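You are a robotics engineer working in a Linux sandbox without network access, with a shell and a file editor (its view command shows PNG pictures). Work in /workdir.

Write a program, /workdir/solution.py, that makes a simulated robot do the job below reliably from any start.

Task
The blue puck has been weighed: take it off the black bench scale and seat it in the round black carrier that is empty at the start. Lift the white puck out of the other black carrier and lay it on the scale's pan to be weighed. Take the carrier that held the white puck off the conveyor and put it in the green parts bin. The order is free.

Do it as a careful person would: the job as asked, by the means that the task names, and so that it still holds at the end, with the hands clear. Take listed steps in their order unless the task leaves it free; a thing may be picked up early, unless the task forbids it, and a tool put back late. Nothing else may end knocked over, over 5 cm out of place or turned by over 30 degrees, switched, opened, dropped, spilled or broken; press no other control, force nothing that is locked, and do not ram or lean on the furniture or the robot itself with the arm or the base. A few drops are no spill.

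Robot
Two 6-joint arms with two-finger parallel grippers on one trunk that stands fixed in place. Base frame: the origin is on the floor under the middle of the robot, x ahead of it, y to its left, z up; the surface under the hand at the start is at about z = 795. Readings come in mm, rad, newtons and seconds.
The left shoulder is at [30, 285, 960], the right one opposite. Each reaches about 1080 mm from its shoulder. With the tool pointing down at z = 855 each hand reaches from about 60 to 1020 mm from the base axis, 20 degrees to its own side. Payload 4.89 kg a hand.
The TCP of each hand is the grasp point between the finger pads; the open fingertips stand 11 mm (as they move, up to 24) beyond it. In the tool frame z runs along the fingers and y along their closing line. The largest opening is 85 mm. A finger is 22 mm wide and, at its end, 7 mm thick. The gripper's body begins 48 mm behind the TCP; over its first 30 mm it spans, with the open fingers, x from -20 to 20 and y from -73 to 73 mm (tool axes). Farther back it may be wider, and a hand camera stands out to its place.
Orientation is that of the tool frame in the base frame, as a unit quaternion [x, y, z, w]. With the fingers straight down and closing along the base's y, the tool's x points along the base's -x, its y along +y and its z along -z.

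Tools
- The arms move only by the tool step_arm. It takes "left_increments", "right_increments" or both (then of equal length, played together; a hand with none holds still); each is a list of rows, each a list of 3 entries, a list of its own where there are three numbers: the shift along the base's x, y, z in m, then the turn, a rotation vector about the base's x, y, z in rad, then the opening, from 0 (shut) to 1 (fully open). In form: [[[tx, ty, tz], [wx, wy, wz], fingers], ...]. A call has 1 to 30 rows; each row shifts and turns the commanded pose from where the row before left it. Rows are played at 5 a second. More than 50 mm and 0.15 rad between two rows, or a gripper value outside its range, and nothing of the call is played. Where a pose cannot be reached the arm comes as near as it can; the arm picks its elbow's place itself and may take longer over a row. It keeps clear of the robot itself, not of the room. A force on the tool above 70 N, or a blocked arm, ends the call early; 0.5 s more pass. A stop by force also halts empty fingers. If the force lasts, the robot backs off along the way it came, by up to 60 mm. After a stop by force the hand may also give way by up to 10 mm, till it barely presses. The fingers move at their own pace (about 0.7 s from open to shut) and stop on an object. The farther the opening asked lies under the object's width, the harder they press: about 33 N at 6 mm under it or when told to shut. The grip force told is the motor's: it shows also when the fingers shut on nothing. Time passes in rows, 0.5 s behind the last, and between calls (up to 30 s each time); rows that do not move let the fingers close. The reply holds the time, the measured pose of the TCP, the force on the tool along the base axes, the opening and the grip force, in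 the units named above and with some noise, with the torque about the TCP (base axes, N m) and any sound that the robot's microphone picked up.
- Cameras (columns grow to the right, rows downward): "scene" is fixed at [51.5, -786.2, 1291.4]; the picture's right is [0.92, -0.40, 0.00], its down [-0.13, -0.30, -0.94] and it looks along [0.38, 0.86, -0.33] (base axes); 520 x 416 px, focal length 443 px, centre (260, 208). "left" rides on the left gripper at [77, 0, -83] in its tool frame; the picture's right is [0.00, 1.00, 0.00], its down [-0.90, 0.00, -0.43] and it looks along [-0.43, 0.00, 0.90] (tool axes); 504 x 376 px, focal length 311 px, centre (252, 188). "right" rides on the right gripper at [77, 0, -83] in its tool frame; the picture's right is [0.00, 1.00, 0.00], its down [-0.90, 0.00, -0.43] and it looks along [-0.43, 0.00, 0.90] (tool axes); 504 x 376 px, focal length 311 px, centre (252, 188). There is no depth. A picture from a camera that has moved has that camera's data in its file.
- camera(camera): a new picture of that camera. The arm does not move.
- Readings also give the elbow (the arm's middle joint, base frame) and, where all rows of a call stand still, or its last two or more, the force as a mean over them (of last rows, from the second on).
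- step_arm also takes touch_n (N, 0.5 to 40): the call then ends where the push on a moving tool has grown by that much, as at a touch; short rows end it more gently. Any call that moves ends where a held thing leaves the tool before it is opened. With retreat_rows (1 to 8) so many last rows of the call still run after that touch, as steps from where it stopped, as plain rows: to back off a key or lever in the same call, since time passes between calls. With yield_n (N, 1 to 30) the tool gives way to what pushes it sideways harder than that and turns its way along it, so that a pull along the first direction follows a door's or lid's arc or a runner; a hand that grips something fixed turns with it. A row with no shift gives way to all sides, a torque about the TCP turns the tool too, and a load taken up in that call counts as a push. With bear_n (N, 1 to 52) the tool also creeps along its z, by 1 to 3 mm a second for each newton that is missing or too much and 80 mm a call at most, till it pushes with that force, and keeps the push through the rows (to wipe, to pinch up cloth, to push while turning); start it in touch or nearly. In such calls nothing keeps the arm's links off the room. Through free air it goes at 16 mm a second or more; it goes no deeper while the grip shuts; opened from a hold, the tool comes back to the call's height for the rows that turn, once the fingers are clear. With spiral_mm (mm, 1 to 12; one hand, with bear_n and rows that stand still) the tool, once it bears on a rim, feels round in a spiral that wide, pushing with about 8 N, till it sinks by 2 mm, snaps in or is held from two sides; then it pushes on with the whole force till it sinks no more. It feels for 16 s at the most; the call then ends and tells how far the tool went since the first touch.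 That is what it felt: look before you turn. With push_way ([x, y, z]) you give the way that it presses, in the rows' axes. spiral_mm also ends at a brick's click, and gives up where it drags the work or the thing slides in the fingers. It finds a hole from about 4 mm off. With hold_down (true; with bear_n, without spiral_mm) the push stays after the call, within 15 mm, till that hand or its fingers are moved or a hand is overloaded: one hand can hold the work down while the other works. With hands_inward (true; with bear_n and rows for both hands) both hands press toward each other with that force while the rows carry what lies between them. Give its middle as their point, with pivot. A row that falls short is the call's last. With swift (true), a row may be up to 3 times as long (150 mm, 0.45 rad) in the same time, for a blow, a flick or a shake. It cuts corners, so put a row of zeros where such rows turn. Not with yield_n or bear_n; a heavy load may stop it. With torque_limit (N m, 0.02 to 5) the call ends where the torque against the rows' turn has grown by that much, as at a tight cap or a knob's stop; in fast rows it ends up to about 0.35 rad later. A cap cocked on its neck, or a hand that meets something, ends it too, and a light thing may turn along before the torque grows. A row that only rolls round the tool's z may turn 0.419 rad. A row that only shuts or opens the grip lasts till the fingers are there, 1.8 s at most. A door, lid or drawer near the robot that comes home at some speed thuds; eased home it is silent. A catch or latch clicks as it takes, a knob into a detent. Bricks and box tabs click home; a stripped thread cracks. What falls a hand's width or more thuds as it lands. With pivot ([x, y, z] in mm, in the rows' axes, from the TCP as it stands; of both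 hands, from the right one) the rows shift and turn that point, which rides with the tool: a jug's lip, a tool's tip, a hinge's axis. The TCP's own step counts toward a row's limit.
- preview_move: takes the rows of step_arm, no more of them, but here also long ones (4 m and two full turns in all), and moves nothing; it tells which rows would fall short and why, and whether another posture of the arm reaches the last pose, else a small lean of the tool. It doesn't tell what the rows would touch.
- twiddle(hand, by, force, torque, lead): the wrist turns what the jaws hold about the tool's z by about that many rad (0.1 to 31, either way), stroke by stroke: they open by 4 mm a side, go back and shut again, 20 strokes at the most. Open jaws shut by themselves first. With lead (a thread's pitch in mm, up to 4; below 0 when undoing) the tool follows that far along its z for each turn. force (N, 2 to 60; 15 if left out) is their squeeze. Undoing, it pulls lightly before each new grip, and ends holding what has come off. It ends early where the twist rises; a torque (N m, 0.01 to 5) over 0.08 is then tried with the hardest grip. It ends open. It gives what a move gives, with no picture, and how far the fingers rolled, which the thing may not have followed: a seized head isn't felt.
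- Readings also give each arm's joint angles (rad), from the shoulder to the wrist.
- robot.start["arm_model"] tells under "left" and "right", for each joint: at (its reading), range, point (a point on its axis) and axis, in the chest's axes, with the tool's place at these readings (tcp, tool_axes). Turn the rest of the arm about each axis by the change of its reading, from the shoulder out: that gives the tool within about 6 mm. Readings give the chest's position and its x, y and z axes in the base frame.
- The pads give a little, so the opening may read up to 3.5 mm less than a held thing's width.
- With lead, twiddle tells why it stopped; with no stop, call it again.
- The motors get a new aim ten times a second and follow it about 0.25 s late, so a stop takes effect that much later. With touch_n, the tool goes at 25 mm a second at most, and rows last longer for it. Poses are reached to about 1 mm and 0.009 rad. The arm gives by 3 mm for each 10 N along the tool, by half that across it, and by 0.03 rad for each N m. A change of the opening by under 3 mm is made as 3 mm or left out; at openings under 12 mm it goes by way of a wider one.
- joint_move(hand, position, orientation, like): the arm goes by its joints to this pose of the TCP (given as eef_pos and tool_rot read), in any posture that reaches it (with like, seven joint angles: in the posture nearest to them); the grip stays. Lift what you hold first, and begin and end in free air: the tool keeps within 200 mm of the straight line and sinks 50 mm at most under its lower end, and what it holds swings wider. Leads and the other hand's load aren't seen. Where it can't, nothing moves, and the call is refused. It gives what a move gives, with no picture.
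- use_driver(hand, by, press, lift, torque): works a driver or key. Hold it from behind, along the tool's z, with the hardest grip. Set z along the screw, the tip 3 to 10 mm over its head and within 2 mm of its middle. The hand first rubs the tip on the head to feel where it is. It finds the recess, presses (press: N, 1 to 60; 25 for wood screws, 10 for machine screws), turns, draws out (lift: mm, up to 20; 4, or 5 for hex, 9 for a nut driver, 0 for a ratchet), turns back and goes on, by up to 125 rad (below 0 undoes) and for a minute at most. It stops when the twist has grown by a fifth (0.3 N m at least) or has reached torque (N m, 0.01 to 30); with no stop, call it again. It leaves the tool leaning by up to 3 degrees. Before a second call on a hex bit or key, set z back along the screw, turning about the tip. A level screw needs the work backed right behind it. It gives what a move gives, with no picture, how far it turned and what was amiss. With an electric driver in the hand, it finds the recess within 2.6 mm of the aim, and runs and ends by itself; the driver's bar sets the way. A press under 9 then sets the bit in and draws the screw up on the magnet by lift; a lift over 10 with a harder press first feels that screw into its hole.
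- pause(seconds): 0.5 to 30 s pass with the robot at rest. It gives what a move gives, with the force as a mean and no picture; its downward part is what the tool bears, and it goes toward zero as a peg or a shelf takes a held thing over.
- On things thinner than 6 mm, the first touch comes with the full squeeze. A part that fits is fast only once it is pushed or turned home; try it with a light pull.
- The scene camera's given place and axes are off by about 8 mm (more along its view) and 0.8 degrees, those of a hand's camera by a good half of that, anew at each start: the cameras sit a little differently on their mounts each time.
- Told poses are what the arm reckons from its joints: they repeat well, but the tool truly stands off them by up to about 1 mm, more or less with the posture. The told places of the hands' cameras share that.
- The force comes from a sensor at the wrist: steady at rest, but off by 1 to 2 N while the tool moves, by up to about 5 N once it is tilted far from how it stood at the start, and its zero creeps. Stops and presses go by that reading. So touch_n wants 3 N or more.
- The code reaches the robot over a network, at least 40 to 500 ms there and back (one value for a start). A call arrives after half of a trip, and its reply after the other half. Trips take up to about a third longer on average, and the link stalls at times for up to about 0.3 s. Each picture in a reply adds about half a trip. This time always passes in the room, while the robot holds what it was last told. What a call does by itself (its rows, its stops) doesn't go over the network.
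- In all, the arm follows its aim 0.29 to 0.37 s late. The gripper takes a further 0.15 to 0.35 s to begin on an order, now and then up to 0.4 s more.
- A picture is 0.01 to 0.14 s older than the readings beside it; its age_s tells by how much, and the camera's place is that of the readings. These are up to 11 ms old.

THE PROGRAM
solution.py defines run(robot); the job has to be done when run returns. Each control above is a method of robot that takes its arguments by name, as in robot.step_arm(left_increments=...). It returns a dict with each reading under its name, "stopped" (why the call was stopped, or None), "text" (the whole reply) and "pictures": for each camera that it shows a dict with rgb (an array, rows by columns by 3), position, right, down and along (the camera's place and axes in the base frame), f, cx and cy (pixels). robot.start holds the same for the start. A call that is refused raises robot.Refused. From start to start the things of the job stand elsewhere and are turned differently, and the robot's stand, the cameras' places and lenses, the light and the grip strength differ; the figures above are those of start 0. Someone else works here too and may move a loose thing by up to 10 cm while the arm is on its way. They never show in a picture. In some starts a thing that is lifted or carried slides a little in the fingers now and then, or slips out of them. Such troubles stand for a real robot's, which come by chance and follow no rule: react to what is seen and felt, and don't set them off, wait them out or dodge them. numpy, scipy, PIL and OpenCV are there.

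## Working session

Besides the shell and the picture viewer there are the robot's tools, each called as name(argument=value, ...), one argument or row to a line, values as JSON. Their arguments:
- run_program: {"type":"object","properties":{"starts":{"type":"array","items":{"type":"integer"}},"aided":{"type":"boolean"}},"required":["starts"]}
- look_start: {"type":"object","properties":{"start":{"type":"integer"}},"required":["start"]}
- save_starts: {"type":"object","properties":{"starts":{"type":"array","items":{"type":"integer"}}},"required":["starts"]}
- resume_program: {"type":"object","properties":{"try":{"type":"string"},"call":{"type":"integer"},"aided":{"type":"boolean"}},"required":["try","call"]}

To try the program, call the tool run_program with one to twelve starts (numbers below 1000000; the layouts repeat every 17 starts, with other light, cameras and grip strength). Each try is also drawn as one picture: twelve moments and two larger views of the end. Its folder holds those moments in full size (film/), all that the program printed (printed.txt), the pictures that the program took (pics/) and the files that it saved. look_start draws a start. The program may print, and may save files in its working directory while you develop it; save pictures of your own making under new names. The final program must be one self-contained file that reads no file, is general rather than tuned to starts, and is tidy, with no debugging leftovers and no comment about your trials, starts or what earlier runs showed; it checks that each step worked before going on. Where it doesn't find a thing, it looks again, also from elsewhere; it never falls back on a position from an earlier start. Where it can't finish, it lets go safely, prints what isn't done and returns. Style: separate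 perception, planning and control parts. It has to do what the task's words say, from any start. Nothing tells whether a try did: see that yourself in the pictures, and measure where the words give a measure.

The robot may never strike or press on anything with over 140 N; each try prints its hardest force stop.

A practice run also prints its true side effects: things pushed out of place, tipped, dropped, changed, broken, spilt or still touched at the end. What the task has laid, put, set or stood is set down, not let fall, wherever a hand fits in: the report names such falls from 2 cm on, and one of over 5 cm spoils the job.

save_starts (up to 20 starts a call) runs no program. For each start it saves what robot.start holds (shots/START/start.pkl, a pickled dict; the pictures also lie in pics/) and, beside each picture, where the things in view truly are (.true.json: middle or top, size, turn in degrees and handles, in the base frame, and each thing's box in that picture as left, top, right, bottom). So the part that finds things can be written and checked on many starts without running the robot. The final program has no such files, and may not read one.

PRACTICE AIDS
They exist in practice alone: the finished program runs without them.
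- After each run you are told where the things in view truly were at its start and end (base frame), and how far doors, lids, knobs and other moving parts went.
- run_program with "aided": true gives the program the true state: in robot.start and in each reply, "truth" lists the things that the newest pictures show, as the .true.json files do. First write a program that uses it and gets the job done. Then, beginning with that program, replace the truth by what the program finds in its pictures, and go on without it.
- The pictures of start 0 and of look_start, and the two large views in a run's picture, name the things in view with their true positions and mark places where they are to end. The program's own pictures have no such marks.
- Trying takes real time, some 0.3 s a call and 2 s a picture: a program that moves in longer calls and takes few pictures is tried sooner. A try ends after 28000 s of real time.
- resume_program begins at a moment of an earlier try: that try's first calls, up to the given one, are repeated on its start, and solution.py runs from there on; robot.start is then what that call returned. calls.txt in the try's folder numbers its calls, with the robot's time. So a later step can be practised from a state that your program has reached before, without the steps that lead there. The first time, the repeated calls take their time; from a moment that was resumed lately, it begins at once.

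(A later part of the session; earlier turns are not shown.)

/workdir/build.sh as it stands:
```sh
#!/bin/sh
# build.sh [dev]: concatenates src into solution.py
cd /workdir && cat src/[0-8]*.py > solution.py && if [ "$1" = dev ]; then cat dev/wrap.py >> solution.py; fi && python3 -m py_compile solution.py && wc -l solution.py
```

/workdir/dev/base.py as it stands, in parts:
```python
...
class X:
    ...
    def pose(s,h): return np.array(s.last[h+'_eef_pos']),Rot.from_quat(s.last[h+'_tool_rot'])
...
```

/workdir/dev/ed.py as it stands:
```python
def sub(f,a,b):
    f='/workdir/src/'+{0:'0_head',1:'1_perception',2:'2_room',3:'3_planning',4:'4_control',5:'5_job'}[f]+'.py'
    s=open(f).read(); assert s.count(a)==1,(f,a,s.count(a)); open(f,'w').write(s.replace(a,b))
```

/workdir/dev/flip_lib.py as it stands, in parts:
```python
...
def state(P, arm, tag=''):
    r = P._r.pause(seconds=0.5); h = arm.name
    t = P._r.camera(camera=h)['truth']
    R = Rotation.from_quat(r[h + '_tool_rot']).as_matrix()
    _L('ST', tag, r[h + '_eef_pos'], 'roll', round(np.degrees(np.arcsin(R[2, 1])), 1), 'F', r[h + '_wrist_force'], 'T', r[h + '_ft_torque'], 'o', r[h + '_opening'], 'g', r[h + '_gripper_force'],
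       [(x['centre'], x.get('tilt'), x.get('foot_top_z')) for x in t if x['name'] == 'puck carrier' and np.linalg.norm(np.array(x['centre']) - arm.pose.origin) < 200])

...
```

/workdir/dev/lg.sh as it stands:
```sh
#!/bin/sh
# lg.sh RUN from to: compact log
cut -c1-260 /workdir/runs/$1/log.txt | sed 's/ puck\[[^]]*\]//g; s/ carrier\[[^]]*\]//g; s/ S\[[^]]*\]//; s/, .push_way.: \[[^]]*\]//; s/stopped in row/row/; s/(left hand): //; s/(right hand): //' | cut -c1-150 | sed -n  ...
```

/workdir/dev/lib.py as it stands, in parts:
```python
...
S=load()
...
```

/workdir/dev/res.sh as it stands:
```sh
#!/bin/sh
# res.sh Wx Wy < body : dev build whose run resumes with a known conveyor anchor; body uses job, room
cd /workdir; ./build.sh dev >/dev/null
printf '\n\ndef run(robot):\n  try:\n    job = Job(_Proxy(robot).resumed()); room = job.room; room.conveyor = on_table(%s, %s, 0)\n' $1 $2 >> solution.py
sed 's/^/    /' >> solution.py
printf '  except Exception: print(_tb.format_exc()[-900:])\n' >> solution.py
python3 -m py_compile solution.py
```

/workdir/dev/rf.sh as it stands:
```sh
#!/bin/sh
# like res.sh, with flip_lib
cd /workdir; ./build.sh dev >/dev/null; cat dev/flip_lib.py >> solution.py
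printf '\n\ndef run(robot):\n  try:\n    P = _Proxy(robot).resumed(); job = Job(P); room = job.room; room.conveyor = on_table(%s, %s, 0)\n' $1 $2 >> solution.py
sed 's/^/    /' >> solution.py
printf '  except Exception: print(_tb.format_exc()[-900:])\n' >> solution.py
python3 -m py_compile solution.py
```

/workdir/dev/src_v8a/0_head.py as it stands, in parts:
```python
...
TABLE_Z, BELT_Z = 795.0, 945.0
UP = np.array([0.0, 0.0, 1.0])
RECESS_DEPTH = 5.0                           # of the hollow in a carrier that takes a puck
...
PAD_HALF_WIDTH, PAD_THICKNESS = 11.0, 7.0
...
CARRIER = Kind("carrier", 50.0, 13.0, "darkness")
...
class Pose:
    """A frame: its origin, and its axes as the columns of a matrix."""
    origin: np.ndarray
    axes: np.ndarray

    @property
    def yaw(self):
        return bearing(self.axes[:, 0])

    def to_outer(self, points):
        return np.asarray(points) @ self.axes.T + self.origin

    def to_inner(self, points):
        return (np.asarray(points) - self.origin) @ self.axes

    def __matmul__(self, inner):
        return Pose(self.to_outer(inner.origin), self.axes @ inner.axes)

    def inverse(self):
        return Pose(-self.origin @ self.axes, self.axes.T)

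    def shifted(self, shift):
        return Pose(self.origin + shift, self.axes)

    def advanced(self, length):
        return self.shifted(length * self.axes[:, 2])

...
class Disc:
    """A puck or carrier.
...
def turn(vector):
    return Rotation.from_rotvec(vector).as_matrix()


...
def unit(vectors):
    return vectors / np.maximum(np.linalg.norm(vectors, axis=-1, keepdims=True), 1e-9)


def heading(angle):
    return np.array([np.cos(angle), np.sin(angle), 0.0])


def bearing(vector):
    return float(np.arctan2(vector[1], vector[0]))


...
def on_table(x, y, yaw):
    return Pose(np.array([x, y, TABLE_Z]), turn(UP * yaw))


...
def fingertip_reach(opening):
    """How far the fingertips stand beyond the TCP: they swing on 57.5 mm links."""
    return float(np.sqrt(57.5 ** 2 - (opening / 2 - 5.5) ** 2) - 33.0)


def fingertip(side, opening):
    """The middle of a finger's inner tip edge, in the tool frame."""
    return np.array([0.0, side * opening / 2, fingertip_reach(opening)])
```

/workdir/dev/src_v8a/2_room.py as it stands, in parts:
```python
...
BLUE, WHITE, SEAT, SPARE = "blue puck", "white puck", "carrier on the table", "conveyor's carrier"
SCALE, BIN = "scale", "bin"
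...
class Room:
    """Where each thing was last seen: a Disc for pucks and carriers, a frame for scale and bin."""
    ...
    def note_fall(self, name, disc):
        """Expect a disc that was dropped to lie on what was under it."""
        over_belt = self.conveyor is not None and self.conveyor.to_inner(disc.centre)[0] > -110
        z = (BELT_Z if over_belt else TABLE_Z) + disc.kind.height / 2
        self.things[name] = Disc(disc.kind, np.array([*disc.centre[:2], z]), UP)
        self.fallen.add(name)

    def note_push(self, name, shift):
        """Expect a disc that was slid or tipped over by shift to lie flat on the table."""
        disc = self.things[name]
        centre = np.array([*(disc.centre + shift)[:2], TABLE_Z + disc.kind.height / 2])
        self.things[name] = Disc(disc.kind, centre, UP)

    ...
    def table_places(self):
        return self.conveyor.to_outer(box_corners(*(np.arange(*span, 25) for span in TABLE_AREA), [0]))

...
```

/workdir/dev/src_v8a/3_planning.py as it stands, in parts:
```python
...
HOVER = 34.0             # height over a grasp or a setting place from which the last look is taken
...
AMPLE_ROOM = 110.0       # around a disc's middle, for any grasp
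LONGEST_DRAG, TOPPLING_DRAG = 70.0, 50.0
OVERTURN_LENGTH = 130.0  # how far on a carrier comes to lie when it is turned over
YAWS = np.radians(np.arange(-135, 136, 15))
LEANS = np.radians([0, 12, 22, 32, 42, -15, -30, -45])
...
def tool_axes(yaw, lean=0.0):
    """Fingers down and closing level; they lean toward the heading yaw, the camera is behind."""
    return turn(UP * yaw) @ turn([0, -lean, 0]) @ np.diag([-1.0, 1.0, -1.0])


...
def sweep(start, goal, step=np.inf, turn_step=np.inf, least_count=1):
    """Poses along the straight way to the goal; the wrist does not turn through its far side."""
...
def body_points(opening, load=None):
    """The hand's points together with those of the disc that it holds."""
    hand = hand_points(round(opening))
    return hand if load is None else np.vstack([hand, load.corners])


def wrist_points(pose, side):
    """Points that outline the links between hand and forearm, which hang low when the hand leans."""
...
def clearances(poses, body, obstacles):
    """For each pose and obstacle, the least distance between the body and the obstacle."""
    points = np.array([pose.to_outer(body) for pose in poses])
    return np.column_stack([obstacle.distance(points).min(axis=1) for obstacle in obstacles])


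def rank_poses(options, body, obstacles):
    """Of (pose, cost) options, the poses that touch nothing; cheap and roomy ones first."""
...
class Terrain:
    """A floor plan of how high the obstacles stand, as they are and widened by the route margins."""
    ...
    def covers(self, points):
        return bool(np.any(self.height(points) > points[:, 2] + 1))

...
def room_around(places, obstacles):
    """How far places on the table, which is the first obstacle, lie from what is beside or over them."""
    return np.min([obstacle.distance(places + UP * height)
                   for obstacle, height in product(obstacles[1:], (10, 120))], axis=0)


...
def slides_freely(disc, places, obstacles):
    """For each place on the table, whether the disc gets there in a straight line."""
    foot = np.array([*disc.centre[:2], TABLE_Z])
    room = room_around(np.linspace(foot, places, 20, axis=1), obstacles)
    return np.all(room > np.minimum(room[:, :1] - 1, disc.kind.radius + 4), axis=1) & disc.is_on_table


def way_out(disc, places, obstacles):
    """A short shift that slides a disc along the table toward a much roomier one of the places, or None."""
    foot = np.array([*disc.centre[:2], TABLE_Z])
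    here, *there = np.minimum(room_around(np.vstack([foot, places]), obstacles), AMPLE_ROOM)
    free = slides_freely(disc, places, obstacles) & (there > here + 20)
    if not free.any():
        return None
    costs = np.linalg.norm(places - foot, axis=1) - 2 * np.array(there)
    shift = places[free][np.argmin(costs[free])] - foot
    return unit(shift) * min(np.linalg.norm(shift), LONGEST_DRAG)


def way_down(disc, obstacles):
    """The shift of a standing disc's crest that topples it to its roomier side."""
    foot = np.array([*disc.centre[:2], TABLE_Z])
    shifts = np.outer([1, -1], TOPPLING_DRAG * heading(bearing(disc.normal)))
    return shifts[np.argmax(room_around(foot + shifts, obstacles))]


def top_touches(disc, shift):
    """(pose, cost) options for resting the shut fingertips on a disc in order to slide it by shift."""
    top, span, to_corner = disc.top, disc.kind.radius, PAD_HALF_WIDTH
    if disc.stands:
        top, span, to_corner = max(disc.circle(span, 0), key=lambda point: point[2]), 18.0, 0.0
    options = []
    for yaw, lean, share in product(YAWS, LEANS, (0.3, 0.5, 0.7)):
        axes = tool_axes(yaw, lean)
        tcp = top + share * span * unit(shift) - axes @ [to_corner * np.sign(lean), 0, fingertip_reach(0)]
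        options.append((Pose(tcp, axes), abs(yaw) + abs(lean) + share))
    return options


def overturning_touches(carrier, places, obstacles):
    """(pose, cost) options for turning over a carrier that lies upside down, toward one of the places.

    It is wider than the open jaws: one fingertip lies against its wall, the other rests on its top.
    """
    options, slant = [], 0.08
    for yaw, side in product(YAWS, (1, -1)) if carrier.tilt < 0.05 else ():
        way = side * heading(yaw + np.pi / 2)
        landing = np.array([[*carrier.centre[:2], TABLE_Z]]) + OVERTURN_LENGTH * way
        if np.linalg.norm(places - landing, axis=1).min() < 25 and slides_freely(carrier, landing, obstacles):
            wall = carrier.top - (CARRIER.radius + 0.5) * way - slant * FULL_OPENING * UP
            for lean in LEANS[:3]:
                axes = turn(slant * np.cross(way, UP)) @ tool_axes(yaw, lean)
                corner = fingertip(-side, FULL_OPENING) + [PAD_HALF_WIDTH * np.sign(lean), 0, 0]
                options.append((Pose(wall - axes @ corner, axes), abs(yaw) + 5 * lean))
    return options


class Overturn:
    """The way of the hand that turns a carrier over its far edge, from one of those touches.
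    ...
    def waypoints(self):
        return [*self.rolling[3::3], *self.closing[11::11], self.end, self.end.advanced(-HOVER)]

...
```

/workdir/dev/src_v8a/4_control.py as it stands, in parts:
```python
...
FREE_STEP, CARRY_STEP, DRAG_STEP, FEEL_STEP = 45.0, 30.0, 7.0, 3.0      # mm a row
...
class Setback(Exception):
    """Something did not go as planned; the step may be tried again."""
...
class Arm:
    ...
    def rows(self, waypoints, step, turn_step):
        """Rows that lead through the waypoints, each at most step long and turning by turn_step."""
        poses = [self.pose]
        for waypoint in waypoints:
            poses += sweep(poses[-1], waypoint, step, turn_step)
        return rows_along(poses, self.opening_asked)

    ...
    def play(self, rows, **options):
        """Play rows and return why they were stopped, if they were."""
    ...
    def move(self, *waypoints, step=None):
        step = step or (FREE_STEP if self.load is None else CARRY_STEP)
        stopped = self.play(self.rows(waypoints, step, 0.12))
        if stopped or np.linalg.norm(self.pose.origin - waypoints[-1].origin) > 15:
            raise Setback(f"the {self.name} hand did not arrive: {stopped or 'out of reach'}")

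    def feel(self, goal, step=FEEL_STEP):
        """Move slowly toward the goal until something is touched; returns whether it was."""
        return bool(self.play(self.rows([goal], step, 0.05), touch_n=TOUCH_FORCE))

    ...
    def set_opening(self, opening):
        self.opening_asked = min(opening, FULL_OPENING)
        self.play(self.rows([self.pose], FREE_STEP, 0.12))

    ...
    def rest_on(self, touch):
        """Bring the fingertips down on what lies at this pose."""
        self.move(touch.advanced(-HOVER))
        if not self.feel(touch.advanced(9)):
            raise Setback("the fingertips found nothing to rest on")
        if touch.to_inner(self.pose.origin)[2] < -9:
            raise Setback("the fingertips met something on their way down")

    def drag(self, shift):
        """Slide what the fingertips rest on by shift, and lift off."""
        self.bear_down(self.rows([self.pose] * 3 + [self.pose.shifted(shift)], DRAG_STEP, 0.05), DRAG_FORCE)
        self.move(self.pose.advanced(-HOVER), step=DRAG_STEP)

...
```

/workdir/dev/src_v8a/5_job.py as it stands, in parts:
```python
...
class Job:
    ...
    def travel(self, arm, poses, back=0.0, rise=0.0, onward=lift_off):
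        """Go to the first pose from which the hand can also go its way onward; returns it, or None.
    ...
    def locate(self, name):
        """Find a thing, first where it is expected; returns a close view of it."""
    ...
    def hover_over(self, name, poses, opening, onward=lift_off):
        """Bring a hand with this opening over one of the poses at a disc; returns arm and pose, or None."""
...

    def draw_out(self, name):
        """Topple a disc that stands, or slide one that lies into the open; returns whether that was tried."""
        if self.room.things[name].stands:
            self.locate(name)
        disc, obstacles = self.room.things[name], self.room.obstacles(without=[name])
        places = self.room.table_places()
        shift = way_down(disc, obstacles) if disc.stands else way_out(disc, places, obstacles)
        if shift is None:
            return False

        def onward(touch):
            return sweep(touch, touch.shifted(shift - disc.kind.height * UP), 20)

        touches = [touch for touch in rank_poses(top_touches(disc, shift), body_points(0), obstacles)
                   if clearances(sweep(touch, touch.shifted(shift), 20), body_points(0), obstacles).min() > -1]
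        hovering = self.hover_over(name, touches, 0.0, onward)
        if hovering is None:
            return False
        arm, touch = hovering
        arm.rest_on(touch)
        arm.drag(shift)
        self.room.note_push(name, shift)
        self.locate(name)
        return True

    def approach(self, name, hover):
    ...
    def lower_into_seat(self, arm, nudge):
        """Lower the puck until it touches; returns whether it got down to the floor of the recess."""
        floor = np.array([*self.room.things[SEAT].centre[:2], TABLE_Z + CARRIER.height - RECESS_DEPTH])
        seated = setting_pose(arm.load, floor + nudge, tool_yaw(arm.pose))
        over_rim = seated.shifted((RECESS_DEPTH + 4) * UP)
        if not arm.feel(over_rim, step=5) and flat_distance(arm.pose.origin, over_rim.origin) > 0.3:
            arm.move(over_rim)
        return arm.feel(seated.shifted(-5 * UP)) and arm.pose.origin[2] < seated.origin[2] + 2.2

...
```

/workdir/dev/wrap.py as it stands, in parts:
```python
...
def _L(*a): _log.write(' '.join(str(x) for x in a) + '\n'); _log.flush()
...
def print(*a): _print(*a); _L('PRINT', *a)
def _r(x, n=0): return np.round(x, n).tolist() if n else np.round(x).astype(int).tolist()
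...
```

View /workdir/dev/z.png

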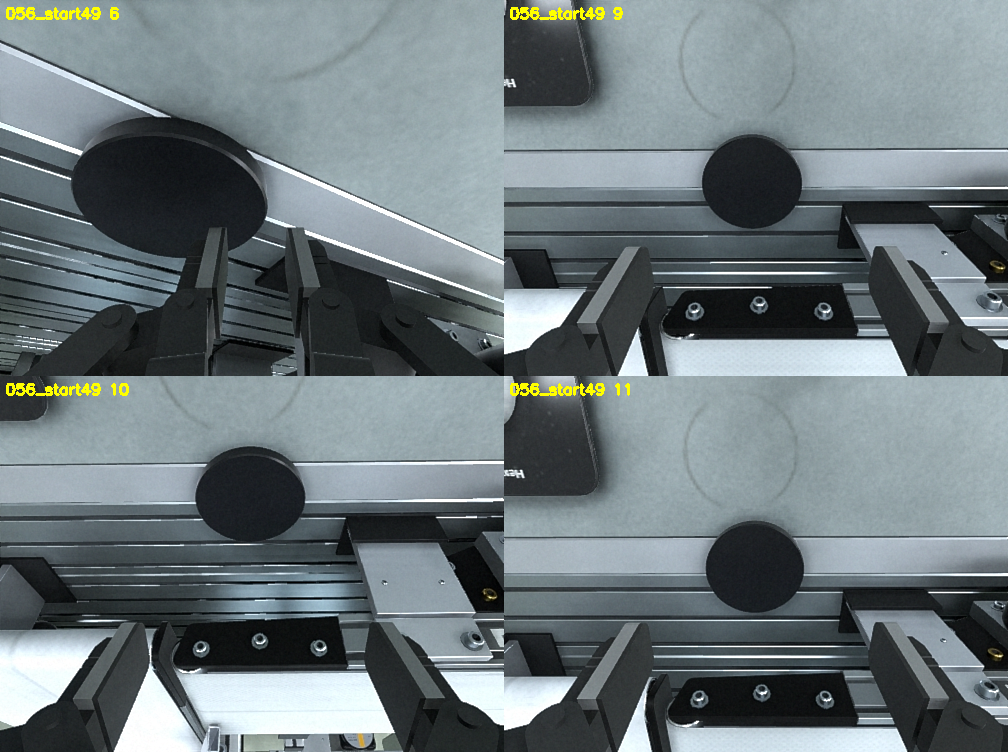

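```bash
cd /workdir && cat > dev/b_drag.txt <<'EOF'
room.things[BIN] = on_table(416.9, 152.2, np.radians(16.7)); room.things[SCALE] = on_table(571, -135, 0)
room.things[SPARE] = Disc(CARRIER, np.array([772, 91.5, 801.5]), UP)
job.parked.add(job.right); arm = job.left
def where():
    t = P._r.camera(camera='left')['truth']
    return np.array([x['centre'] for x in t if x['name'] == 'puck carrier' and x['centre'][0] > 600][0], float)
arm.set_opening(0)
for force, share, lean in ((11, 0.0, 22), (4, 0.0, 22), (20, 0.0, 22), (6, -0.3, 32), (11, -0.3, 32), (11, 0.5, 12)):
    c = where() if arm.pose.origin[2] < 950 else room.things[SPARE].centre
    axes = tool_axes(0, np.radians(lean))
    touch = Pose(np.array([c[0] - share * 50, c[1], 808]) - axes @ [11, 0, fingertip_reach(0)], axes)
    if job.travel(arm, [touch], back=HOVER) is None: _L('no way', force, share, lean); continue
    arm.rest_on(touch); state(P, arm, f'touch {force} {share} {lean}')
    for k in range(3):
        arm.play(arm.rows([arm.pose] * 3 + [arm.pose.shifted([-7, 0, 0])], 2.5, 0.05), bear_n=force, push_way=[0, 0, -1], hold_down=True)
        state(P, arm, f'   {k}')
    arm.move(arm.pose.advanced(-HOVER), step=DRAG_STEP); state(P, arm, 'off')
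EOF
dev/rf.sh 897 114 < dev/b_drag.txt
```

```text
(no output)
```

resume_program(
  try="028_start49",
  call=104,
  aided=true,
)

```text
start 49: the program ran to its end; ended at 228 s after 81 calls; force stops 0; side effects: none; picture: runs/057_start49/film.png
truly, at the start (base frame, mm): puck middle [588.0, -135.0, 822.0], turned -90.0 degrees; carrier top [370.0, -190.0, 803.0], turned -78.0 degrees; puck middle [896.0, 114.0, 963.0], turned -90.0 degrees; bench scale pan top [588.0, -135.0, 813.0], turned -90.0 degrees; puck carrier middle [896.0, 114.0, 952.0], turned -90.0 degrees; good bin top [414.0, 150.0, 799.0], turned 106.0 degrees; bench scale tare button middle [484.0, -190.0, 814.0], slid to -0.0 (shut 0.0, open 2.0); parts bin middle [414.0, 150.0, 857.0], turned 106.0 degrees; bench scale middle [570.0, -135.0, 804.0], turned -90.0 degrees; puck carrier middle [370.0, -190.0, 801.0], turned -78.0 degrees; start button middle [789.0, -355.0, 874.0], slid to -0.0 (shut 0.0, open 4.0); stop button middle [789.0, -417.0, 874.0], slid to -0.0 (shut 0.0, open 4.0)
truly, at the end (base frame, mm): puck middle [369.0, -189.0, 812.0], turned -94.0 degrees; carrier top [370.0, -190.0, 803.0], turned -78.0 degrees; puck middle [588.0, -137.0, 822.0], turned -86.0 degrees; bench scale pan top [588.0, -135.0, 813.0], turned -90.0 degrees; puck carrier middle [771.0, 89.0, 801.0], turned -100.0 degrees; bench scale middle [570.0, -135.0, 804.0], turned -90.0 degrees; parts bin middle [414.0, 150.0, 857.0], turned 106.0 degrees; bench scale tare button middle [484.0, -190.0, 814.0], slid to -0.0 (shut 0.0, open 2.0); stop button middle [789.0, -417.0, 874.0], slid to -0.0 (shut 0.0, open 4.0); reset button middle [789.0, -479.0, 874.0],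 slid to -0.0 (shut 0.0, open 4.0); start button middle [789.0, -355.0, 874.0], slid to -0.0 (shut 0.0, open 4.0); jog button middle [789.0, -541.0, 874.0], slid to -0.0 (shut 0.0, open 4.0); read button middle [789.0, -603.0, 874.0], slid to -0.0 (shut 0.0, open 4.0)
truly, parts that move: bench scale tare button slides from 0 (shut) to 2 (open) mm: -0 at the start, -0 to -0 on the way, -0 at the end; start button slides from 0 (shut) to 4 (open) mm: -0 at the start, -0 to -0 on the way, -0 at the end; stop button slides from 0 (shut) to 4 (open) mm: -0 at the start, -0 to -0 on the way, -0 at the end; reset button slides from 0 (shut) to 4 (open) mm: -0 at the start, -0 to -0 on the way, -0 at the end; jog button slides from 0 (shut) to 4 (open) mm: -0 at the start, -0 to -0 on the way, -0 at the end; read button slides from 0 (shut) to 4 (open) mm: -0 at the start, -0 to -0 on the way, -0 at the end
```

```bash
cd /workdir && grep "^ST\|no way\|PRINT" runs/057_start49/log.txt | cut -c1-200
```

```text
ST touch 11 0.0 22 [774.4, 91.3, 833.1] roll -0.1 F [1.8, 2.0, 1.4] T [-0.27, 0.32, -0.11] o 0.0 g 29.0 [([773.0, 91.0, 801.0], 180, [795.0, 808.0])]
ST    0 [768.7, 91.4, 833.0] roll -0.2 F [6.8, 2.1, 10.0] T [-0.25, 0.23, -0.13] o 0.0 g 29.1 [([772.0, 91.0, 801.0], 180, [795.0, 808.0])]
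ST    1 [762.2, 91.8, 833.1] roll -0.2 F [8.0, 2.7, 11.1] T [-0.28, 0.27, -0.14] o 0.0 g 28.8 [([772.0, 91.0, 801.0], 180, [795.0, 808.0])]
ST    2 [755.6, 91.9, 833.1] roll -0.2 F [8.0, 2.3, 11.5] T [-0.27, 0.22, -0.13] o 0.0 g 28.4 [([772.0, 91.0, 801.0], 180, [795.0, 808.0])]
ST off [739.9, 91.5, 858.6] roll 0.1 F [1.4, 1.7, 1.6] T [-0.24, 0.27, -0.12] o 0.0 g 28.6 [([772.0, 91.0, 801.0], 180, [795.0, 808.0])]
ST touch 4 0.0 22 [774.7, 91.1, 833.2] roll 0.4 F [1.3, 1.9, 2.2] T [-0.28, 0.28, -0.11] o 0.0 g 28.8 [([773.0, 91.0, 801.0], 180, [795.0, 808.0])]
ST    0 [767.4, 91.0, 833.1] roll 0.4 F [2.8, 2.4, 3.5] T [-0.35, 0.38, -0.15] o 0.0 g 28.8 [([772.0, 91.0, 801.0], 180, [795.0, 808.0])]
ST    1 [760.4, 90.9, 833.0] roll 0.4 F [3.6, 2.9, 4.1] T [-0.35, 0.32, -0.15] o 0.0 g 28.9 []
ST    2 [753.3, 90.8, 833.1] roll 0.3 F [2.3, 2.0, 3.5] T [-0.28, 0.34, -0.12] o 0.0 g 28.3 []
ST off [741.2, 91.1, 863.5] roll 0.3 F [1.3, 2.6, 1.8] T [-0.34, 0.27, -0.16] o 0.0 g 28.6 [([772.0, 91.0, 801.0], 180, [795.0, 808.0])]
ST touch 20 0.0 22 [773.8, 90.6, 833.2] roll 0.4 F [1.9, 2.4, 1.9] T [-0.33, 0.34, -0.13] o 0.0 g 28.9 []
ST    0 [771.3, 91.0, 833.0] roll 0.1 F [12.8, 2.2, 19.7] T [-0.34, 0.16, -0.16] o 0.0 g 29.0 [([772.0, 91.0, 801.0], 180, [795.0, 808.0])]
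ST    1 [763.8, 90.8, 832.8] roll 0.2 F [12.9, 2.1, 19.7] T [-0.28, 0.19, -0.12] o 0.0 g 28.8 [([772.0, 91.0, 801.0], 180, [795.0, 808.0])]
ST    2 [757.0, 90.9, 833.1] roll 0.2 F [12.2, 2.0, 19.3] T [-0.34, 0.12, -0.14] o 0.0 g 28.7 [([772.0, 90.0, 801.0], 180, [795.0, 808.0])]
ST off [739.3, 91.0, 853.2] roll 0.4 F [1.6, 2.2, 0.9] T [-0.3, 0.25, -0.14] o 0.0 g 28.8 [([772.0, 90.0, 801.0], 180, [795.0, 808.0])]
no way 6 -0.3 32
no way 11 -0.3 32
ST touch 11 0.5 12 [754.1, 90.2, 832.5] roll 0.1 F [1.3, 1.6, 1.4] T [-0.24, 0.22, -0.05] o 0.0 g 28.7 [([772.0, 90.0, 801.0], 180, [795.0, 808.0])]
ST    0 [749.0, 90.1, 832.5] roll -0.0 F [7.6, 0.3, 10.7] T [-0.17, 0.2, -0.06] o 0.0 g 28.5 [([772.0, 90.0, 801.0], 180, [795.0, 808.0])]
ST    1 [742.5, 90.3, 832.6] roll 0.1 F [7.5, 2.6, 10.8] T [-0.22, 0.08, -0.07] o 0.0 g 28.7 [([772.0, 90.0, 801.0], 180, [795.0, 808.0])]
ST    2 [735.4, 90.4, 832.6] roll -0.0 F [7.6, 1.0, 10.7] T [-0.16, 0.17, -0.05] o 0.0 g 29.1 [([771.0, 89.0, 801.0], 180, [795.0, 808.0])]
ST off [725.3, 90.5, 859.8] roll -0.0 F [1.1, 1.2, 1.0] T [-0.18, 0.17, -0.05] o 0.0 g 28.8 [([771.0, 89.0, 801.0], 180, [795.0, 808.0])]
```

```bash
cd /workdir; cd dev && python3 - <<'EOF'
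from ed import sub
sub(0, '''    @property
    def top(self):
''', '''    @property
    def foot(self):
        """The spot on the table under its middle."""
        return np.array([*self.centre[:2], TABLE_Z])

    @property
    def top(self):
''')
sub(3, '''    foot = np.array([*disc.centre[:2], TABLE_Z])
    room = room_around(np.linspace(foot, places, 20, axis=1), obstacles)''', '''    room = room_around(np.linspace(disc.foot, places, 20, axis=1), obstacles)''')
sub(3, '''def way_out(disc, places, obstacles):
    """A short shift that slides a disc along the table toward a much roomier one of the places, or None."""
    foot = np.array([*disc.centre[:2], TABLE_Z])
    here, *there = np.minimum(room_around(np.vstack([foot, places]), obstacles), AMPLE_ROOM)
    free = slides_freely(disc, places, obstacles) & (there > here + 20)
    if not free.any():
        return None
    costs = np.linalg.norm(places - foot, axis=1) - 2 * np.array(there)
    shift = places[free][np.argmin(costs[free])] - foot
    return unit(shift) * min(np.linalg.norm(shift), LONGEST_DRAG)
''', '''def ways_out(disc, places, obstacles):
    """Short shifts that slide a disc toward much roomier places, one for each direction; the best first."""
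    here, there = (np.minimum(room_around(spots, obstacles), AMPLE_ROOM) for spots in (disc.foot, places))
    free = slides_freely(disc, places, obstacles) & (there > here + 20)
    shifts, ways = places[free] - disc.foot, {}
    for shift in shifts[np.argsort(np.linalg.norm(shifts, axis=1) - 2 * there[free])]:
        ways.setdefault(round(bearing(shift) / 0.2), unit(shift) * min(np.linalg.norm(shift), LONGEST_SLIDE))
    return list(ways.values())
''')
sub(3, 'LONGEST_DRAG, TOPPLING_DRAG', 'LONGEST_SLIDE, TOPPLING_DRAG')
sub(3, '''    foot = np.array([*disc.centre[:2], TABLE_Z])
    shifts = np.outer([1, -1], TOPPLING_DRAG * heading(bearing(disc.normal)))
    return shifts[np.argmax(room_around(foot + shifts, obstacles))]
''', '''    shifts = np.outer([1, -1], TOPPLING_DRAG * heading(bearing(disc.normal)))
    return shifts[np.argmax(room_around(disc.foot + shifts, obstacles))]


def side_touches(disc, shift):
    """(pose, cost) options for the shut fingertips behind a disc that they are to push by shift."""
    options = []
    for yaw, lean, gap in () if disc.stands else product(YAWS, LEANS, (13, 18, 23)):
        axes = tool_axes(yaw, lean)
        tip = disc.foot - (disc.kind.radius + gap) * unit(shift) + (4 + 11 * abs(np.sin(lean))) * UP
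        pose = Pose(tip - axes[:, 2] * fingertip_reach(0), axes)
        if clearances([pose], body_points(0), [disc]).min() > 4:
            options.append((pose, abs(yaw) + abs(lean) + gap / 10))
    return options
''')
sub(3, '''in order to slide it by shift."""''', '''in order to drag it by shift."""''')
sub(3, 'landing = np.array([[*carrier.centre[:2], TABLE_Z]]) + OVERTURN_LENGTH * way', 'landing = carrier.foot + OVERTURN_LENGTH * way[None]')
sub(2, '''        centre = np.array([*(disc.centre + shift)[:2], TABLE_Z + disc.kind.height / 2])
        self.things[name] = Disc(disc.kind, centre, UP)''', '''        self.things[name] = Disc(disc.kind, disc.foot + shift + disc.kind.height / 2 * UP, UP)''')
sub(2, '''        self.things[name] = Disc(disc.kind, np.array([*disc.centre[:2], z]), UP)''', '''        self.things[name] = Disc(disc.kind, np.array([*disc.centre[:2], z]), UP)''')
sub(5, '''        floor = np.array([*self.room.things[SEAT].centre[:2], TABLE_Z + CARRIER.height - RECESS_DEPTH])''', '''        floor = self.room.things[SEAT].foot + (CARRIER.height - RECESS_DEPTH) * UP''')
sub(4, '''    def drag(self, shift):
''', '''    def push(self, touch, shift):
        """Bring the fingertips down beside a disc, push it along by shift, and lift off."""
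        self.move(touch.advanced(-HOVER))
        if self.feel(touch):
            raise Setback("the fingertips met something on their way down")
        self.feel(touch.shifted(shift), step=DRAG_STEP)
        self.move(self.pose.advanced(-HOVER), step=DRAG_STEP)

    def drag(self, shift):
''')
sub(5, '''        places = self.room.table_places()
        shift = way_down(disc, obstacles) if disc.stands else way_out(disc, places, obstacles)
        if shift is None:
            return False

        def onward(touch):
            return sweep(touch, touch.shifted(shift - disc.kind.height * UP), 20)

        touches = [touch for touch in rank_poses(top_touches(disc, shift), body_points(0), obstacles)
                   if clearances(sweep(touch, touch.shifted(shift), 20), body_points(0), obstacles).min() > -1]
        hovering = self.hover_over(name, touches, 0.0, onward)
        if hovering is None:
            return False
        arm, touch = hovering
        arm.rest_on(touch)
        arm.drag(shift)
        self.room.note_push(name, shift)
        self.locate(name)
        return True
''', '''        places = self.room.table_places()
        shifts = [way_down(disc, obstacles)] if disc.stands else ways_out(disc, places, obstacles)
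        for touches_for, shift in product((side_touches, top_touches), shifts):
            hovering = self.hover_to_slide(name, touches_for(disc, shift), shift)
            if hovering is None:
                continue
            arm, touch = hovering
            if touches_for is side_touches:
                arm.push(touch, shift + PAD_THICKNESS * unit(shift))
            else:
                arm.rest_on(touch)
                arm.drag(shift)
            self.room.note_push(name, shift)
            self.locate(name)
            return True
        return False
''')
sub(5, '''    def draw_out(self, name):
''', '''    def hover_to_slide(self, name, options, shift):
        def onward(touch):
            return sweep(touch, touch.shifted(1.1 * shift), 20)

        obstacles = self.room.obstacles(without=[name])
        touches = [touch for touch in rank_poses(options, body_points(0), obstacles)
                   if clearances(onward(touch), body_points(0), obstacles).min() > -1]
        return self.hover_over(name, touches, 0.0, onward)

    def draw_out(self, name):
''')
sub(5, 'arm.push(touch, shift + PAD_THICKNESS * unit(shift))', 'arm.push(touch, 1.1 * shift)')
EOF
cd ..; dev/res.sh 897 114 < dev/b_49.txt
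```

```text
(no output)
```

resume_program(
  try="028_start49",
  call=104,
  aided=true,
)

```text
start 49: the program ran to its end; ended at 730 s after 306 calls; force stops 0; side effects: none; picture: runs/058_start49/film.png
truly, at the start (base frame, mm): puck middle [588.0, -135.0, 822.0], turned -90.0 degrees; carrier top [370.0, -190.0, 803.0], turned -78.0 degrees; puck middle [896.0, 114.0, 963.0], turned -90.0 degrees; bench scale pan top [588.0, -135.0, 813.0], turned -90.0 degrees; puck carrier middle [896.0, 114.0, 952.0], turned -90.0 degrees; good bin top [414.0, 150.0, 799.0], turned 106.0 degrees; bench scale tare button middle [484.0, -190.0, 814.0], slid to -0.0 (shut 0.0, open 2.0); parts bin middle [414.0, 150.0, 857.0], turned 106.0 degrees; bench scale middle [570.0, -135.0, 804.0], turned -90.0 degrees; puck carrier middle [370.0, -190.0, 801.0], turned -78.0 degrees; start button middle [789.0, -355.0, 874.0], slid to -0.0 (shut 0.0, open 4.0); stop button middle [789.0, -417.0, 874.0], slid to -0.0 (shut 0.0, open 4.0)
truly, at the end (base frame, mm): puck middle [369.0, -189.0, 812.0], turned -94.0 degrees; carrier top [370.0, -190.0, 803.0], turned -78.0 degrees; puck middle [588.0, -137.0, 822.0], turned -86.0 degrees; bench scale pan top [588.0, -135.0, 813.0], turned -90.0 degrees; puck carrier middle [757.0, 141.0, 801.0], turned -120.0 degrees; stop button middle [789.0, -417.0, 874.0], slid to -0.0 (shut 0.0, open 4.0); reset button middle [789.0, -479.0, 874.0], slid to -0.0 (shut 0.0, open 4.0); start button middle [789.0, -355.0, 874.0], slid to -0.0 (shut 0.0, open 4.0); parts bin middle [414.0, 150.0, 857.0], turned 106.0 degrees; jog button middle [789.0, -541.0, 874.0], slid to -0.0 (shut 0.0, open 4.0); read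 button middle [789.0, -603.0, 874.0], slid to -0.0 (shut 0.0, open 4.0)
truly, parts that move: bench scale tare button slides from 0 (shut) to 2 (open) mm: -0 at the start, -0 to -0 on the way, -0 at the end; start button slides from 0 (shut) to 4 (open) mm: -0 at the start, -0 to -0 on the way, -0 at the end; stop button slides from 0 (shut) to 4 (open) mm: -0 at the start, -0 to -0 on the way, -0 at the end; reset button slides from 0 (shut) to 4 (open) mm: -0 at the start, -0 to -0 on the way, -0 at the end; jog button slides from 0 (shut) to 4 (open) mm: -0 at the start, -0 to -0 on the way, -0 at the end; read button slides from 0 (shut) to 4 (open) mm: -0 at the start, -0 to -0 on the way, -0 at the end; direction switch turns from -30 (shut) to 30 (open) degrees: -30 at the start, -30 to -30 on the way, -30 at the end; camera hold switch turns from -30 (shut) to 30 (open) degrees: -30 at the start, -30 to -30 on the way, -30 at the end
Setback: the fingers met something on their way down to the conveyor's carrier.
Setback: no hand can get at the conveyor's carrier.
Setback: the fingers met something on their way down to the conveyor's carrier.
Setback: no hand can get at the conveyor's carrier.
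Setback: the fingers met something on their way down to the conveyor's carrier.
Setback: no hand can get at the conveyor's carrier.
["putting the conveyor's carrier in the bin"]
```

```bash
cd /workdir && dev/lg.sh 058_start49 34 110
```

```text
45 PIC 8 left [386.1, 153.7, 1185.4]  | 
   spot bin [415.9, 150.7, 795.0] yaw 16.8 0.2s
46 t206.7 left 1  [386.0, 153.7, 1185.4] yaw 0 tip 0 F [-0.1, 0.5, 0.4] o 0.0 
47 t208.8 right 1  [573.1, -431.6, 1206.8] yaw 90 tip 28 F [-0.2, 1.2, -1.0] o 0.0 
49 t212.7 left 14  [572.5, 167.8, 1212.3] yaw -90 tip 29 F [-2.5, -0.3, 0.2] o 0.0 
51 t220.7 left 15  [735.9, 90.8, 864.9] yaw 0 tip 22 F [2.1, 2.3, 2.2] o 0.0 
52 t221.8 left 1  [736.5, 90.3, 864.6] yaw 0 tip 22 F [1.7, 2.1, 1.8] o 0.0 
53 t225.4 left 15 {'touch_n': 4.0} [750.3, 90.9, 833.0] yaw 0 tip 22 F [1.8, 1.6, 2.9] o 0.0 row 14 the force on the tool changed by as much as was a
54 t229.1 left 14 {'bear_n': 11.0} [679.1, 89.3, 820.3] yaw 0 tip 22 F [2.1, 1.6, 1.8] o 0.0 
55 t231.0 left 5  [666.7, 89.8, 852.1] yaw 0 tip 22 F [2.5, 2.3, 1.3] o 0.0 
57 t233.6 left 6  [707.6, 91.5, 1002.4] yaw 0 tip 0 F [-0.1, 0.4, -0.5] o 0.0 
58 t235.6 left 1  [707.8, 91.0, 1002.8] yaw 0 tip 0 F [-0.1, 0.3, -0.3] o 84.8 
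60 PIC 9 left [707.8, 91.0, 1002.8]  | K[770, 88, 801]180 bin[414, 150, 857]
   spot conveyor's carrier [771.9, 88.0, 800.2] tilt 0 sup 0.83 1.1s
62 t240.1 left 4  [694.5, 90.0, 985.7] yaw 0 tip 25 F [2.8, 2.5, 1.3] o 84.8 
64 PIC 10 left [694.6, 90.0, 985.2]  | K[770, 88, 801]180 bin[414, 150, 857]
   spot conveyor's carrier [771.8, 87.9, 800.2] tilt 0 sup 0.85 0.1s
65 t254.9 left 1  [694.6, 90.0, 985.3] yaw 0 tip 25 F [3.2, 2.5, 1.5] o 0.0 
67 t259.0 left 14  [572.4, 167.3, 1211.8] yaw -90 tip 29 F [-1.7, -0.5, 0.5] o 0.0 
69 t265.1 right 17  [750.1, 158.8, 854.6] yaw -15 tip 32 F [-1.2, 0.1, 0.6] o 0.0 
70 t266.2 right 1  [750.3, 158.6, 854.5] yaw -15 tip 32 F [-1.0, 0.2, 0.4] o 0.0 
71 t269.5 right 12 {'touch_n': 4.0} [767.5, 153.6, 826.0] yaw -15 tip 32 F [-1.5, -0.2, 0.6] o 0.0 
72 t271.1 right 11 {'touch_n': 4.0} [766.2, 142.3, 825.6] yaw -15 tip 32 F [-0.8, 0.2, 1.0] o 0.0 row 3 the force on the tool changed by as much as wa
73 t273.0 right 5  [748.2, 147.5, 854.4] yaw -15 tip 32 F [-1.2, 0.1, -0.2] o 0.0 
75 t277.6 right 17  [574.2, -431.3, 1207.2] yaw 90 tip 29 F [0.1, 1.1, -1.0] o 0.0 
77 t281.7 left 14  [684.0, 19.4, 986.0] yaw 0 tip 25 F [2.6, 2.3, 1.8] o 0.0 
78 t283.6 left 1  [684.0, 19.6, 985.9] yaw 0 tip 25 F [2.5, 2.1, 1.8] o 84.8 
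80 PIC 11 left [684.0, 19.6, 985.8]  | K[770, 77, 801]180 bin[414, 150, 857] K[370, -190, 801]
   spot conveyor's carrier [771.2, 77.1, 800.1] tilt 0 sup 0.86 0.9s
82 t287.6 left 2  [693.2, 78.9, 986.1] yaw 0 tip 25 F [2.9, 2.3, 0.9] o 84.8 
84 PIC 12 left [693.2, 79.2, 986.0]  | K[770, 77, 801]180 bin[414, 150, 857]
   spot conveyor's carrier [771.7, 76.8, 800.4] tilt 0 sup 0.88 0.1s
85 t301.1 left 1  [693.2, 79.2, 986.1] yaw 0 tip 25 F [2.6, 2.2, 1.5] o 0.0 
87 t305.1 left 14  [572.7, 167.3, 1211.5] yaw -90 tip 29 F [-0.6, -0.9, 0.1] o 0.0 
89 t312.6 right 17  [749.6, 147.9, 855.8] yaw -15 tip 32 F [-0.5, 0.6, 0.8] o 0.0 
90 t314.6 right 1  [750.2, 146.9, 853.4] yaw -15 tip 32 F [-1.2, 0.0, 0.2] o 0.0 
91 t317.9 right 12 {'touch_n': 4.0} [767.3, 142.2, 826.5] yaw -15 tip 32 F [-1.4, 0.4, 0.5] o 0.0 
92 t320.8 right 11 {'touch_n': 4.0} [761.6, 101.3, 825.7] yaw -15 tip 32 F [-1.3, -0.1, 0.2] o 0.0 row 8 the force on the tool changed by as much as w
93 t322.6 right 5  [744.2, 106.9, 853.8] yaw -15 tip 32 F [-1.6, 0.0, 0.3] o 0.0 
95 t327.2 right 17  [572.7, -430.3, 1208.2] yaw 90 tip 29 F [0.5, 0.8, -1.3] o 0.0 
97 t331.1 left 14  [684.6, 8.7, 986.1] yaw 0 tip 25 F [3.3, 2.5, 1.8] o 0.0 
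98 t333.1 left 1  [684.6, 8.6, 986.0] yaw 0 tip 25 F [3.1, 2.6, 1.7] o 84.8 
100 PIC 13 left [684.6, 8.6, 986.0]  | K[771, 37, 801]180 bin[414, 150, 857] K[370, -190, 801]
   spot conveyor's carrier [771.7, 37.5, 800.3] tilt 0 sup 0.86 0.9s
PRINT Setback: no hand can get at the conveyor's carrier.
101 t336.7 left 1  [684.6, 8.6, 1006.0] yaw 0 tip 25 F [2.7, 2.3, 1.5] o 84.8 
103 t340.8 left 14  [572.3, 168.6, 1212.1] yaw -90 tip 29 F [-1.6, -0.9, 0.2] o 84.8 
105 t344.7 right 14  [387.8, -190.9, 959.1] yaw 0 tip 0 F [0.0, -0.1, -0.6] o 0.0 
106 t346.8 right 1  [387.9, -191.1, 959.0] yaw 0 tip 0 F [-0.2, -0.5, -0.5] o 85.3 
108 PIC 14 right [387.9, -191.1, 959.0]  | K[771, 37, 801]180 K[370, -190, 801] bin[414, 150, 857]
   spot carrier on the table [369.7, -190.0, 801.5] tilt 0 sup 1.00 0.0s
110 t349.9 right 2  [407.3, -189.8, 895.3] yaw 0 tip 0 F [-0.1, 0.3, -0.9] o 85.3 
112 PIC 15 right [407.3, -189.8, 895.1]  | K[771, 37, 801]180 K[370, -190, 801] bin[414, 150, 857]
   spot blue puck [369.1, -189.0, 812.6] tilt 0 sup 1.00 0.0s
114 t355.4 right 14  [573.4, -430.7, 1207.4] yaw 90 tip 29 F [-0.5, 0.4, -1.5] o 85.3 
116 t359.3 left 14  [594.3, -135.6, 1025.7] yaw 0 tip 0 F [0.3, 0.4, 0.2] o 84.8 
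118 PIC 16 left [594.4, -135.3, 1025.7]  | K[771, 37, 801]180 K[370, -190, 801] bin[414, 150, 857]
   spot white puck [588.8, -136.3, 822.2] tilt 0 sup 1.00 0.0s
120 t362.4 left 2  [554.9, -132.1, 1094.6] yaw 0 tip 0 F [0.5, 0.8, -0.3] o 84.8 
122 PIC 17 left [555.0, -132.3, 1094.6]  | K[771, 37, 801]180 K[370, -190, 801] bin[414, 150, 857]
   spot scale [571.7, -133.6, 795.0] yaw 0.4 0.3s
124 t366.4 left 6  [693.4, 39.1, 986.1] yaw 0 tip 25 F [2.3, 1.7, 2.0] o 84.8 
126 PIC 18 left [693.3, 39.0, 985.8]  | K[771, 37, 801]180 bin[414, 150, 857] K[370, -190, 801]
   spot conveyor's carrier [771.7, 37.3, 800.0] tilt 0 sup 0.89 0.1s
128 t370.9 left 9  [386.0, 152.5, 1184.6] yaw 0 tip 1 F [0.8, 0.5, 0.4] o 84.8 
130 PIC 19 left [386.3, 152.4, 1184.9]  | K[771, 37, 801]180 bin[414, 150, 857]
   spot bin [415.9, 150.7, 795.0] yaw 16.8 0.0s
131 t374.9 left 1  [386.3, 152.4, 1184.9] yaw 0 tip 0 F [0.6, 0.8, 0.2] o 25.2 
133 t378.6 left 13  [723.6, 25.0, 859.7] yaw -45 tip 22 F [0.2, 1.4, 1.3] o 25.2 
135 PIC 20 left [723.5, 25.0, 859.5]  | K[771, 37, 801]180 bin[414, 150, 857] K[370, -190, 801]
   spot conveyor's carrier [770.3, 36.4, 800.9] tilt 0 sup 0.89 0.1s
136 t381.2 left 1  [720.8, 22.5, 859.3] yaw -45 tip 22 F [1.0, 1.1, 1.0] o 25.2 
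137 t384.4 left 13 {'touch_n': 4.0} [728.8, 15.5, 833.2] yaw -45 tip 22 F [0.9, 0.7, 2.6] o 25.2 row 12 the force on the tool changed by as much as wa
PRINT Setback: the fingers met something on their way down to the conveyor's carrier.
138 t385.4 left 1  [728.7, 16.0, 852.4] yaw -45 tip 22 F [1.0, 0.1, 1.0] o 25.2 
140 t388.2 left 8  [692.1, 38.5, 986.5] yaw 0 tip 25 F [2.1, 2.2, 1.1] o 25.2 
141 t390.1 left 1  [692.1, 38.5, 986.7] yaw 0 tip 25 F [1.9, 2.2, 1.4] o 84.8 
```

```bash
cd /workdir && cat dev/feas.py | head -60; cat > dev/t15.py <<'EOF'
from lib import *
from itertools import product
room=S.Room(); room.conveyor=S.on_table(897,114,0)
room.things[S.BIN] = S.on_table(416.9, 152.2, np.radians(16.7)); room.things[S.SCALE] = S.on_table(571, -135, 0)
obst=room.obstacles(); ter=S.Terrain(obst)
for cx,cy in product((-145,-135,-125,-115,-105),(-22,-120)):
    c=S.Disc(S.CARRIER,np.array([897+cx,114+cy,801.5]),S.UP); out=[]
    for yaw,side,lean in product(np.radians(np.arange(-45,46,15)),(1,-1),np.radians([0,12,22,32,42])):
        way=side*S.heading(yaw+np.pi/2); slant=.08
        wall = c.top - (50.5) * way - slant * 85 * S.UP
        axes = S.turn(slant * np.cross(way, S.UP)) @ S.tool_axes(yaw, lean)
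        corner = S.fingertip(-side, 85) + [11 * np.sign(lean), 0, 0]
        t=S.Pose(wall - axes @ corner, axes); O=S.Overturn(t)
        g0=S.clearances([t],S.body_points(85),obst).min()
        g1=S.clearances(O.waypoints[:7],S.body_points(85),obst).min(); g2=S.clearances(O.waypoints[7:],S.body_points(35),obst).min()
        h=t.advanced(-S.HOVER); cov=ter.covers(np.vstack([h.to_outer(S.body_points(85)),S.wrist_points(h,1)]))
        wr=[not any(ter.covers(S.wrist_points(p,sd)) for p in [t,*O.waypoints]) for sd in (1,-1)]
        fr=S.slides_freely(c,c.foot+130*way[None],obst)[0]
        if min(g0,g1,g2)>-1: out.append((round(np.degrees(yaw)),side,round(np.degrees(lean)),round(min(g0,g1,g2)),'cov'*cov,'L'*wr[0]+'R'*wr[1],'free'*bool(fr),round(cx+130*way[0])))
    print(cx,cy,out)
EOF
cd dev; python3 t15.py
```

```text
import sys, time; sys.path.insert(0, '/workdir')
import importlib.util
spec = importlib.util.spec_from_file_location('S', '/workdir/dev/sol_feas.py'); S = importlib.util.module_from_spec(spec); sys.modules['S'] = S; spec.loader.exec_module(S)
globals().update(vars(S)); __name__ = '__main__'
from multiprocessing import Pool
L = {0: (796,114,332,181,-175), 1: (846,214,486,321,-37), 2: (846,114,435,261,18), 3: (846,164,488,154,-163), 4: (846,214,465,367,145), 5: (896,164,485,375,-174), 6: (896,164,487,167,57), 7: (846,214,395,380,-2), 8: (846,164,470,171,16), 9: (846,114,384,289,-122), 10: (846,114,356,312,-134), 11: (796,114,411,295,46), 12: (896,114,428,137,-125), 13: (896,214,500,422,-72), 14: (896,164,537,370,21), 15: (896,114,414,150,107), 16: (796,114,304,110,-143)}
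def mk(l):
    wx, wy, bx, by, a = L[l]; room = Room(); room.conveyor = on_table(wx, wy, 0)
    room.things[BIN] = on_table(bx, by, np.radians(a - 90)); room.things[SCALE] = on_table(wx - 326, wy - 249, 0)
    room.things[WHITE] = Disc(WHITE_PUCK, room.pan_middle() + 9.5 * UP, UP)
    return room
def flips(room, terrain):
    obstacles = room.obstacles(without=[SPARE])
    options = overturning_touches(room.things[SPARE], room.table_places(), obstacles)
    for t in rank_poses(options, body_points(FULL_OPENING), obstacles):
        o = Overturn(t)
        for side in (1, -1):
            if not any(terrain.covers(wrist_points(p, side)) for p in (t, *o.waypoints)) and o.is_clear(obstacles): return o
def case(a):
    l, x, y = a; room = mk(l); obstacles = room.obstacles(); terrain = Terrain(obstacles)
    d = Disc(CARRIER, np.array([x, y, TABLE_Z + 6.5]), UP)
    if min(o.distance(d.centre[None])[0] for o in obstacles[1:]) < 50 or room.lies_in_bin(d): return ' '
    room.things[SPARE] = d
    for n in range(DRAGS + 1):
        if flips(room, terrain): return str(n)
        sh = way_out(room.things[SPARE], room.table_places(), obstacles)
        if sh is None: return 'x'
        room.note_push(SPARE, sh)
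    return 'X'
import __main__; __main__.case = case; case.__module__ = '__main__'
with Pool() as p:
    tot = ''
    for l in map(int, sys.argv[1:]):
        wx, wy = L[l][:2]; xs = np.arange(-110, -440, -30); ys = np.arange(220, -141, -30)
        r = p.map(case, [(l, wx + x, wy + y) for x in xs for y in ys]); tot += ''.join(r)
        print('layout', l); print('\n'.join(f'{x:5d} ' + ' '.join(r[i * len(ys):(i + 1) * len(ys)]) for i, x in enumerate(xs)), flush=True)
    print({c: tot.count(c) for c in sorted(set(tot))})
-145 -22 [(-30, -1, 32, 1, 'cov', 'R', '', -210), (-30, -1, 42, 3, '', '', '', -210), (-15, -1, 32, 6, '', 'R', 'free', -179), (-15, -1, 42, 6, 'cov', '', 'free', -179), (0, 1, 42, 0, 'cov', '', '', -145), (0, -1, 32, 6, '', '', '', -145), (0, -1, 42, 6, 'cov', '', '', -145), (15, 1, 32, 6, '', '', 'free', -179), (15, 1, 42, 6, 'cov', '', 'free', -179)]
-145 -120 [(-15, -1, 32, 0, '', 'LR', 'free', -179), (0, 1, 32, 6, '', 'R', 'free', -145), (0, 1, 42, 6, 'cov', '', 'free', -145), (0, -1, 32, 6, '', 'R', 'free', -145), (0, -1, 42, 6, 'cov', '', 'free', -145), (15, 1, 32, 5, '', '', 'free', -179)]
-135 -22 [(-15, -1, 32, 2, '', 'R', 'free', -169), (-15, -1, 42, 6, 'cov', '', 'free', -169), (0, -1, 42, 1, 'cov', '', '', -135), (15, 1, 32, 2, '', '', 'free', -169), (15, 1, 42, 6, 'cov', '', 'free', -169)]
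-135 -120 [(-15, -1, 42, -1, 'cov', '', 'free', -169), (0, 1, 42, 1, '', '', 'free', -135), (0, -1, 42, 1, 'cov', '', 'free', -135)]
-125 -22 [(-15, -1, 42, 0, 'cov', '', 'free', -159), (15, 1, 42, 1, 'cov', '', 'free', -159)]
-125 -120 []
-115 -22 []
-115 -120 []
-105 -22 []
-105 -120 []
```

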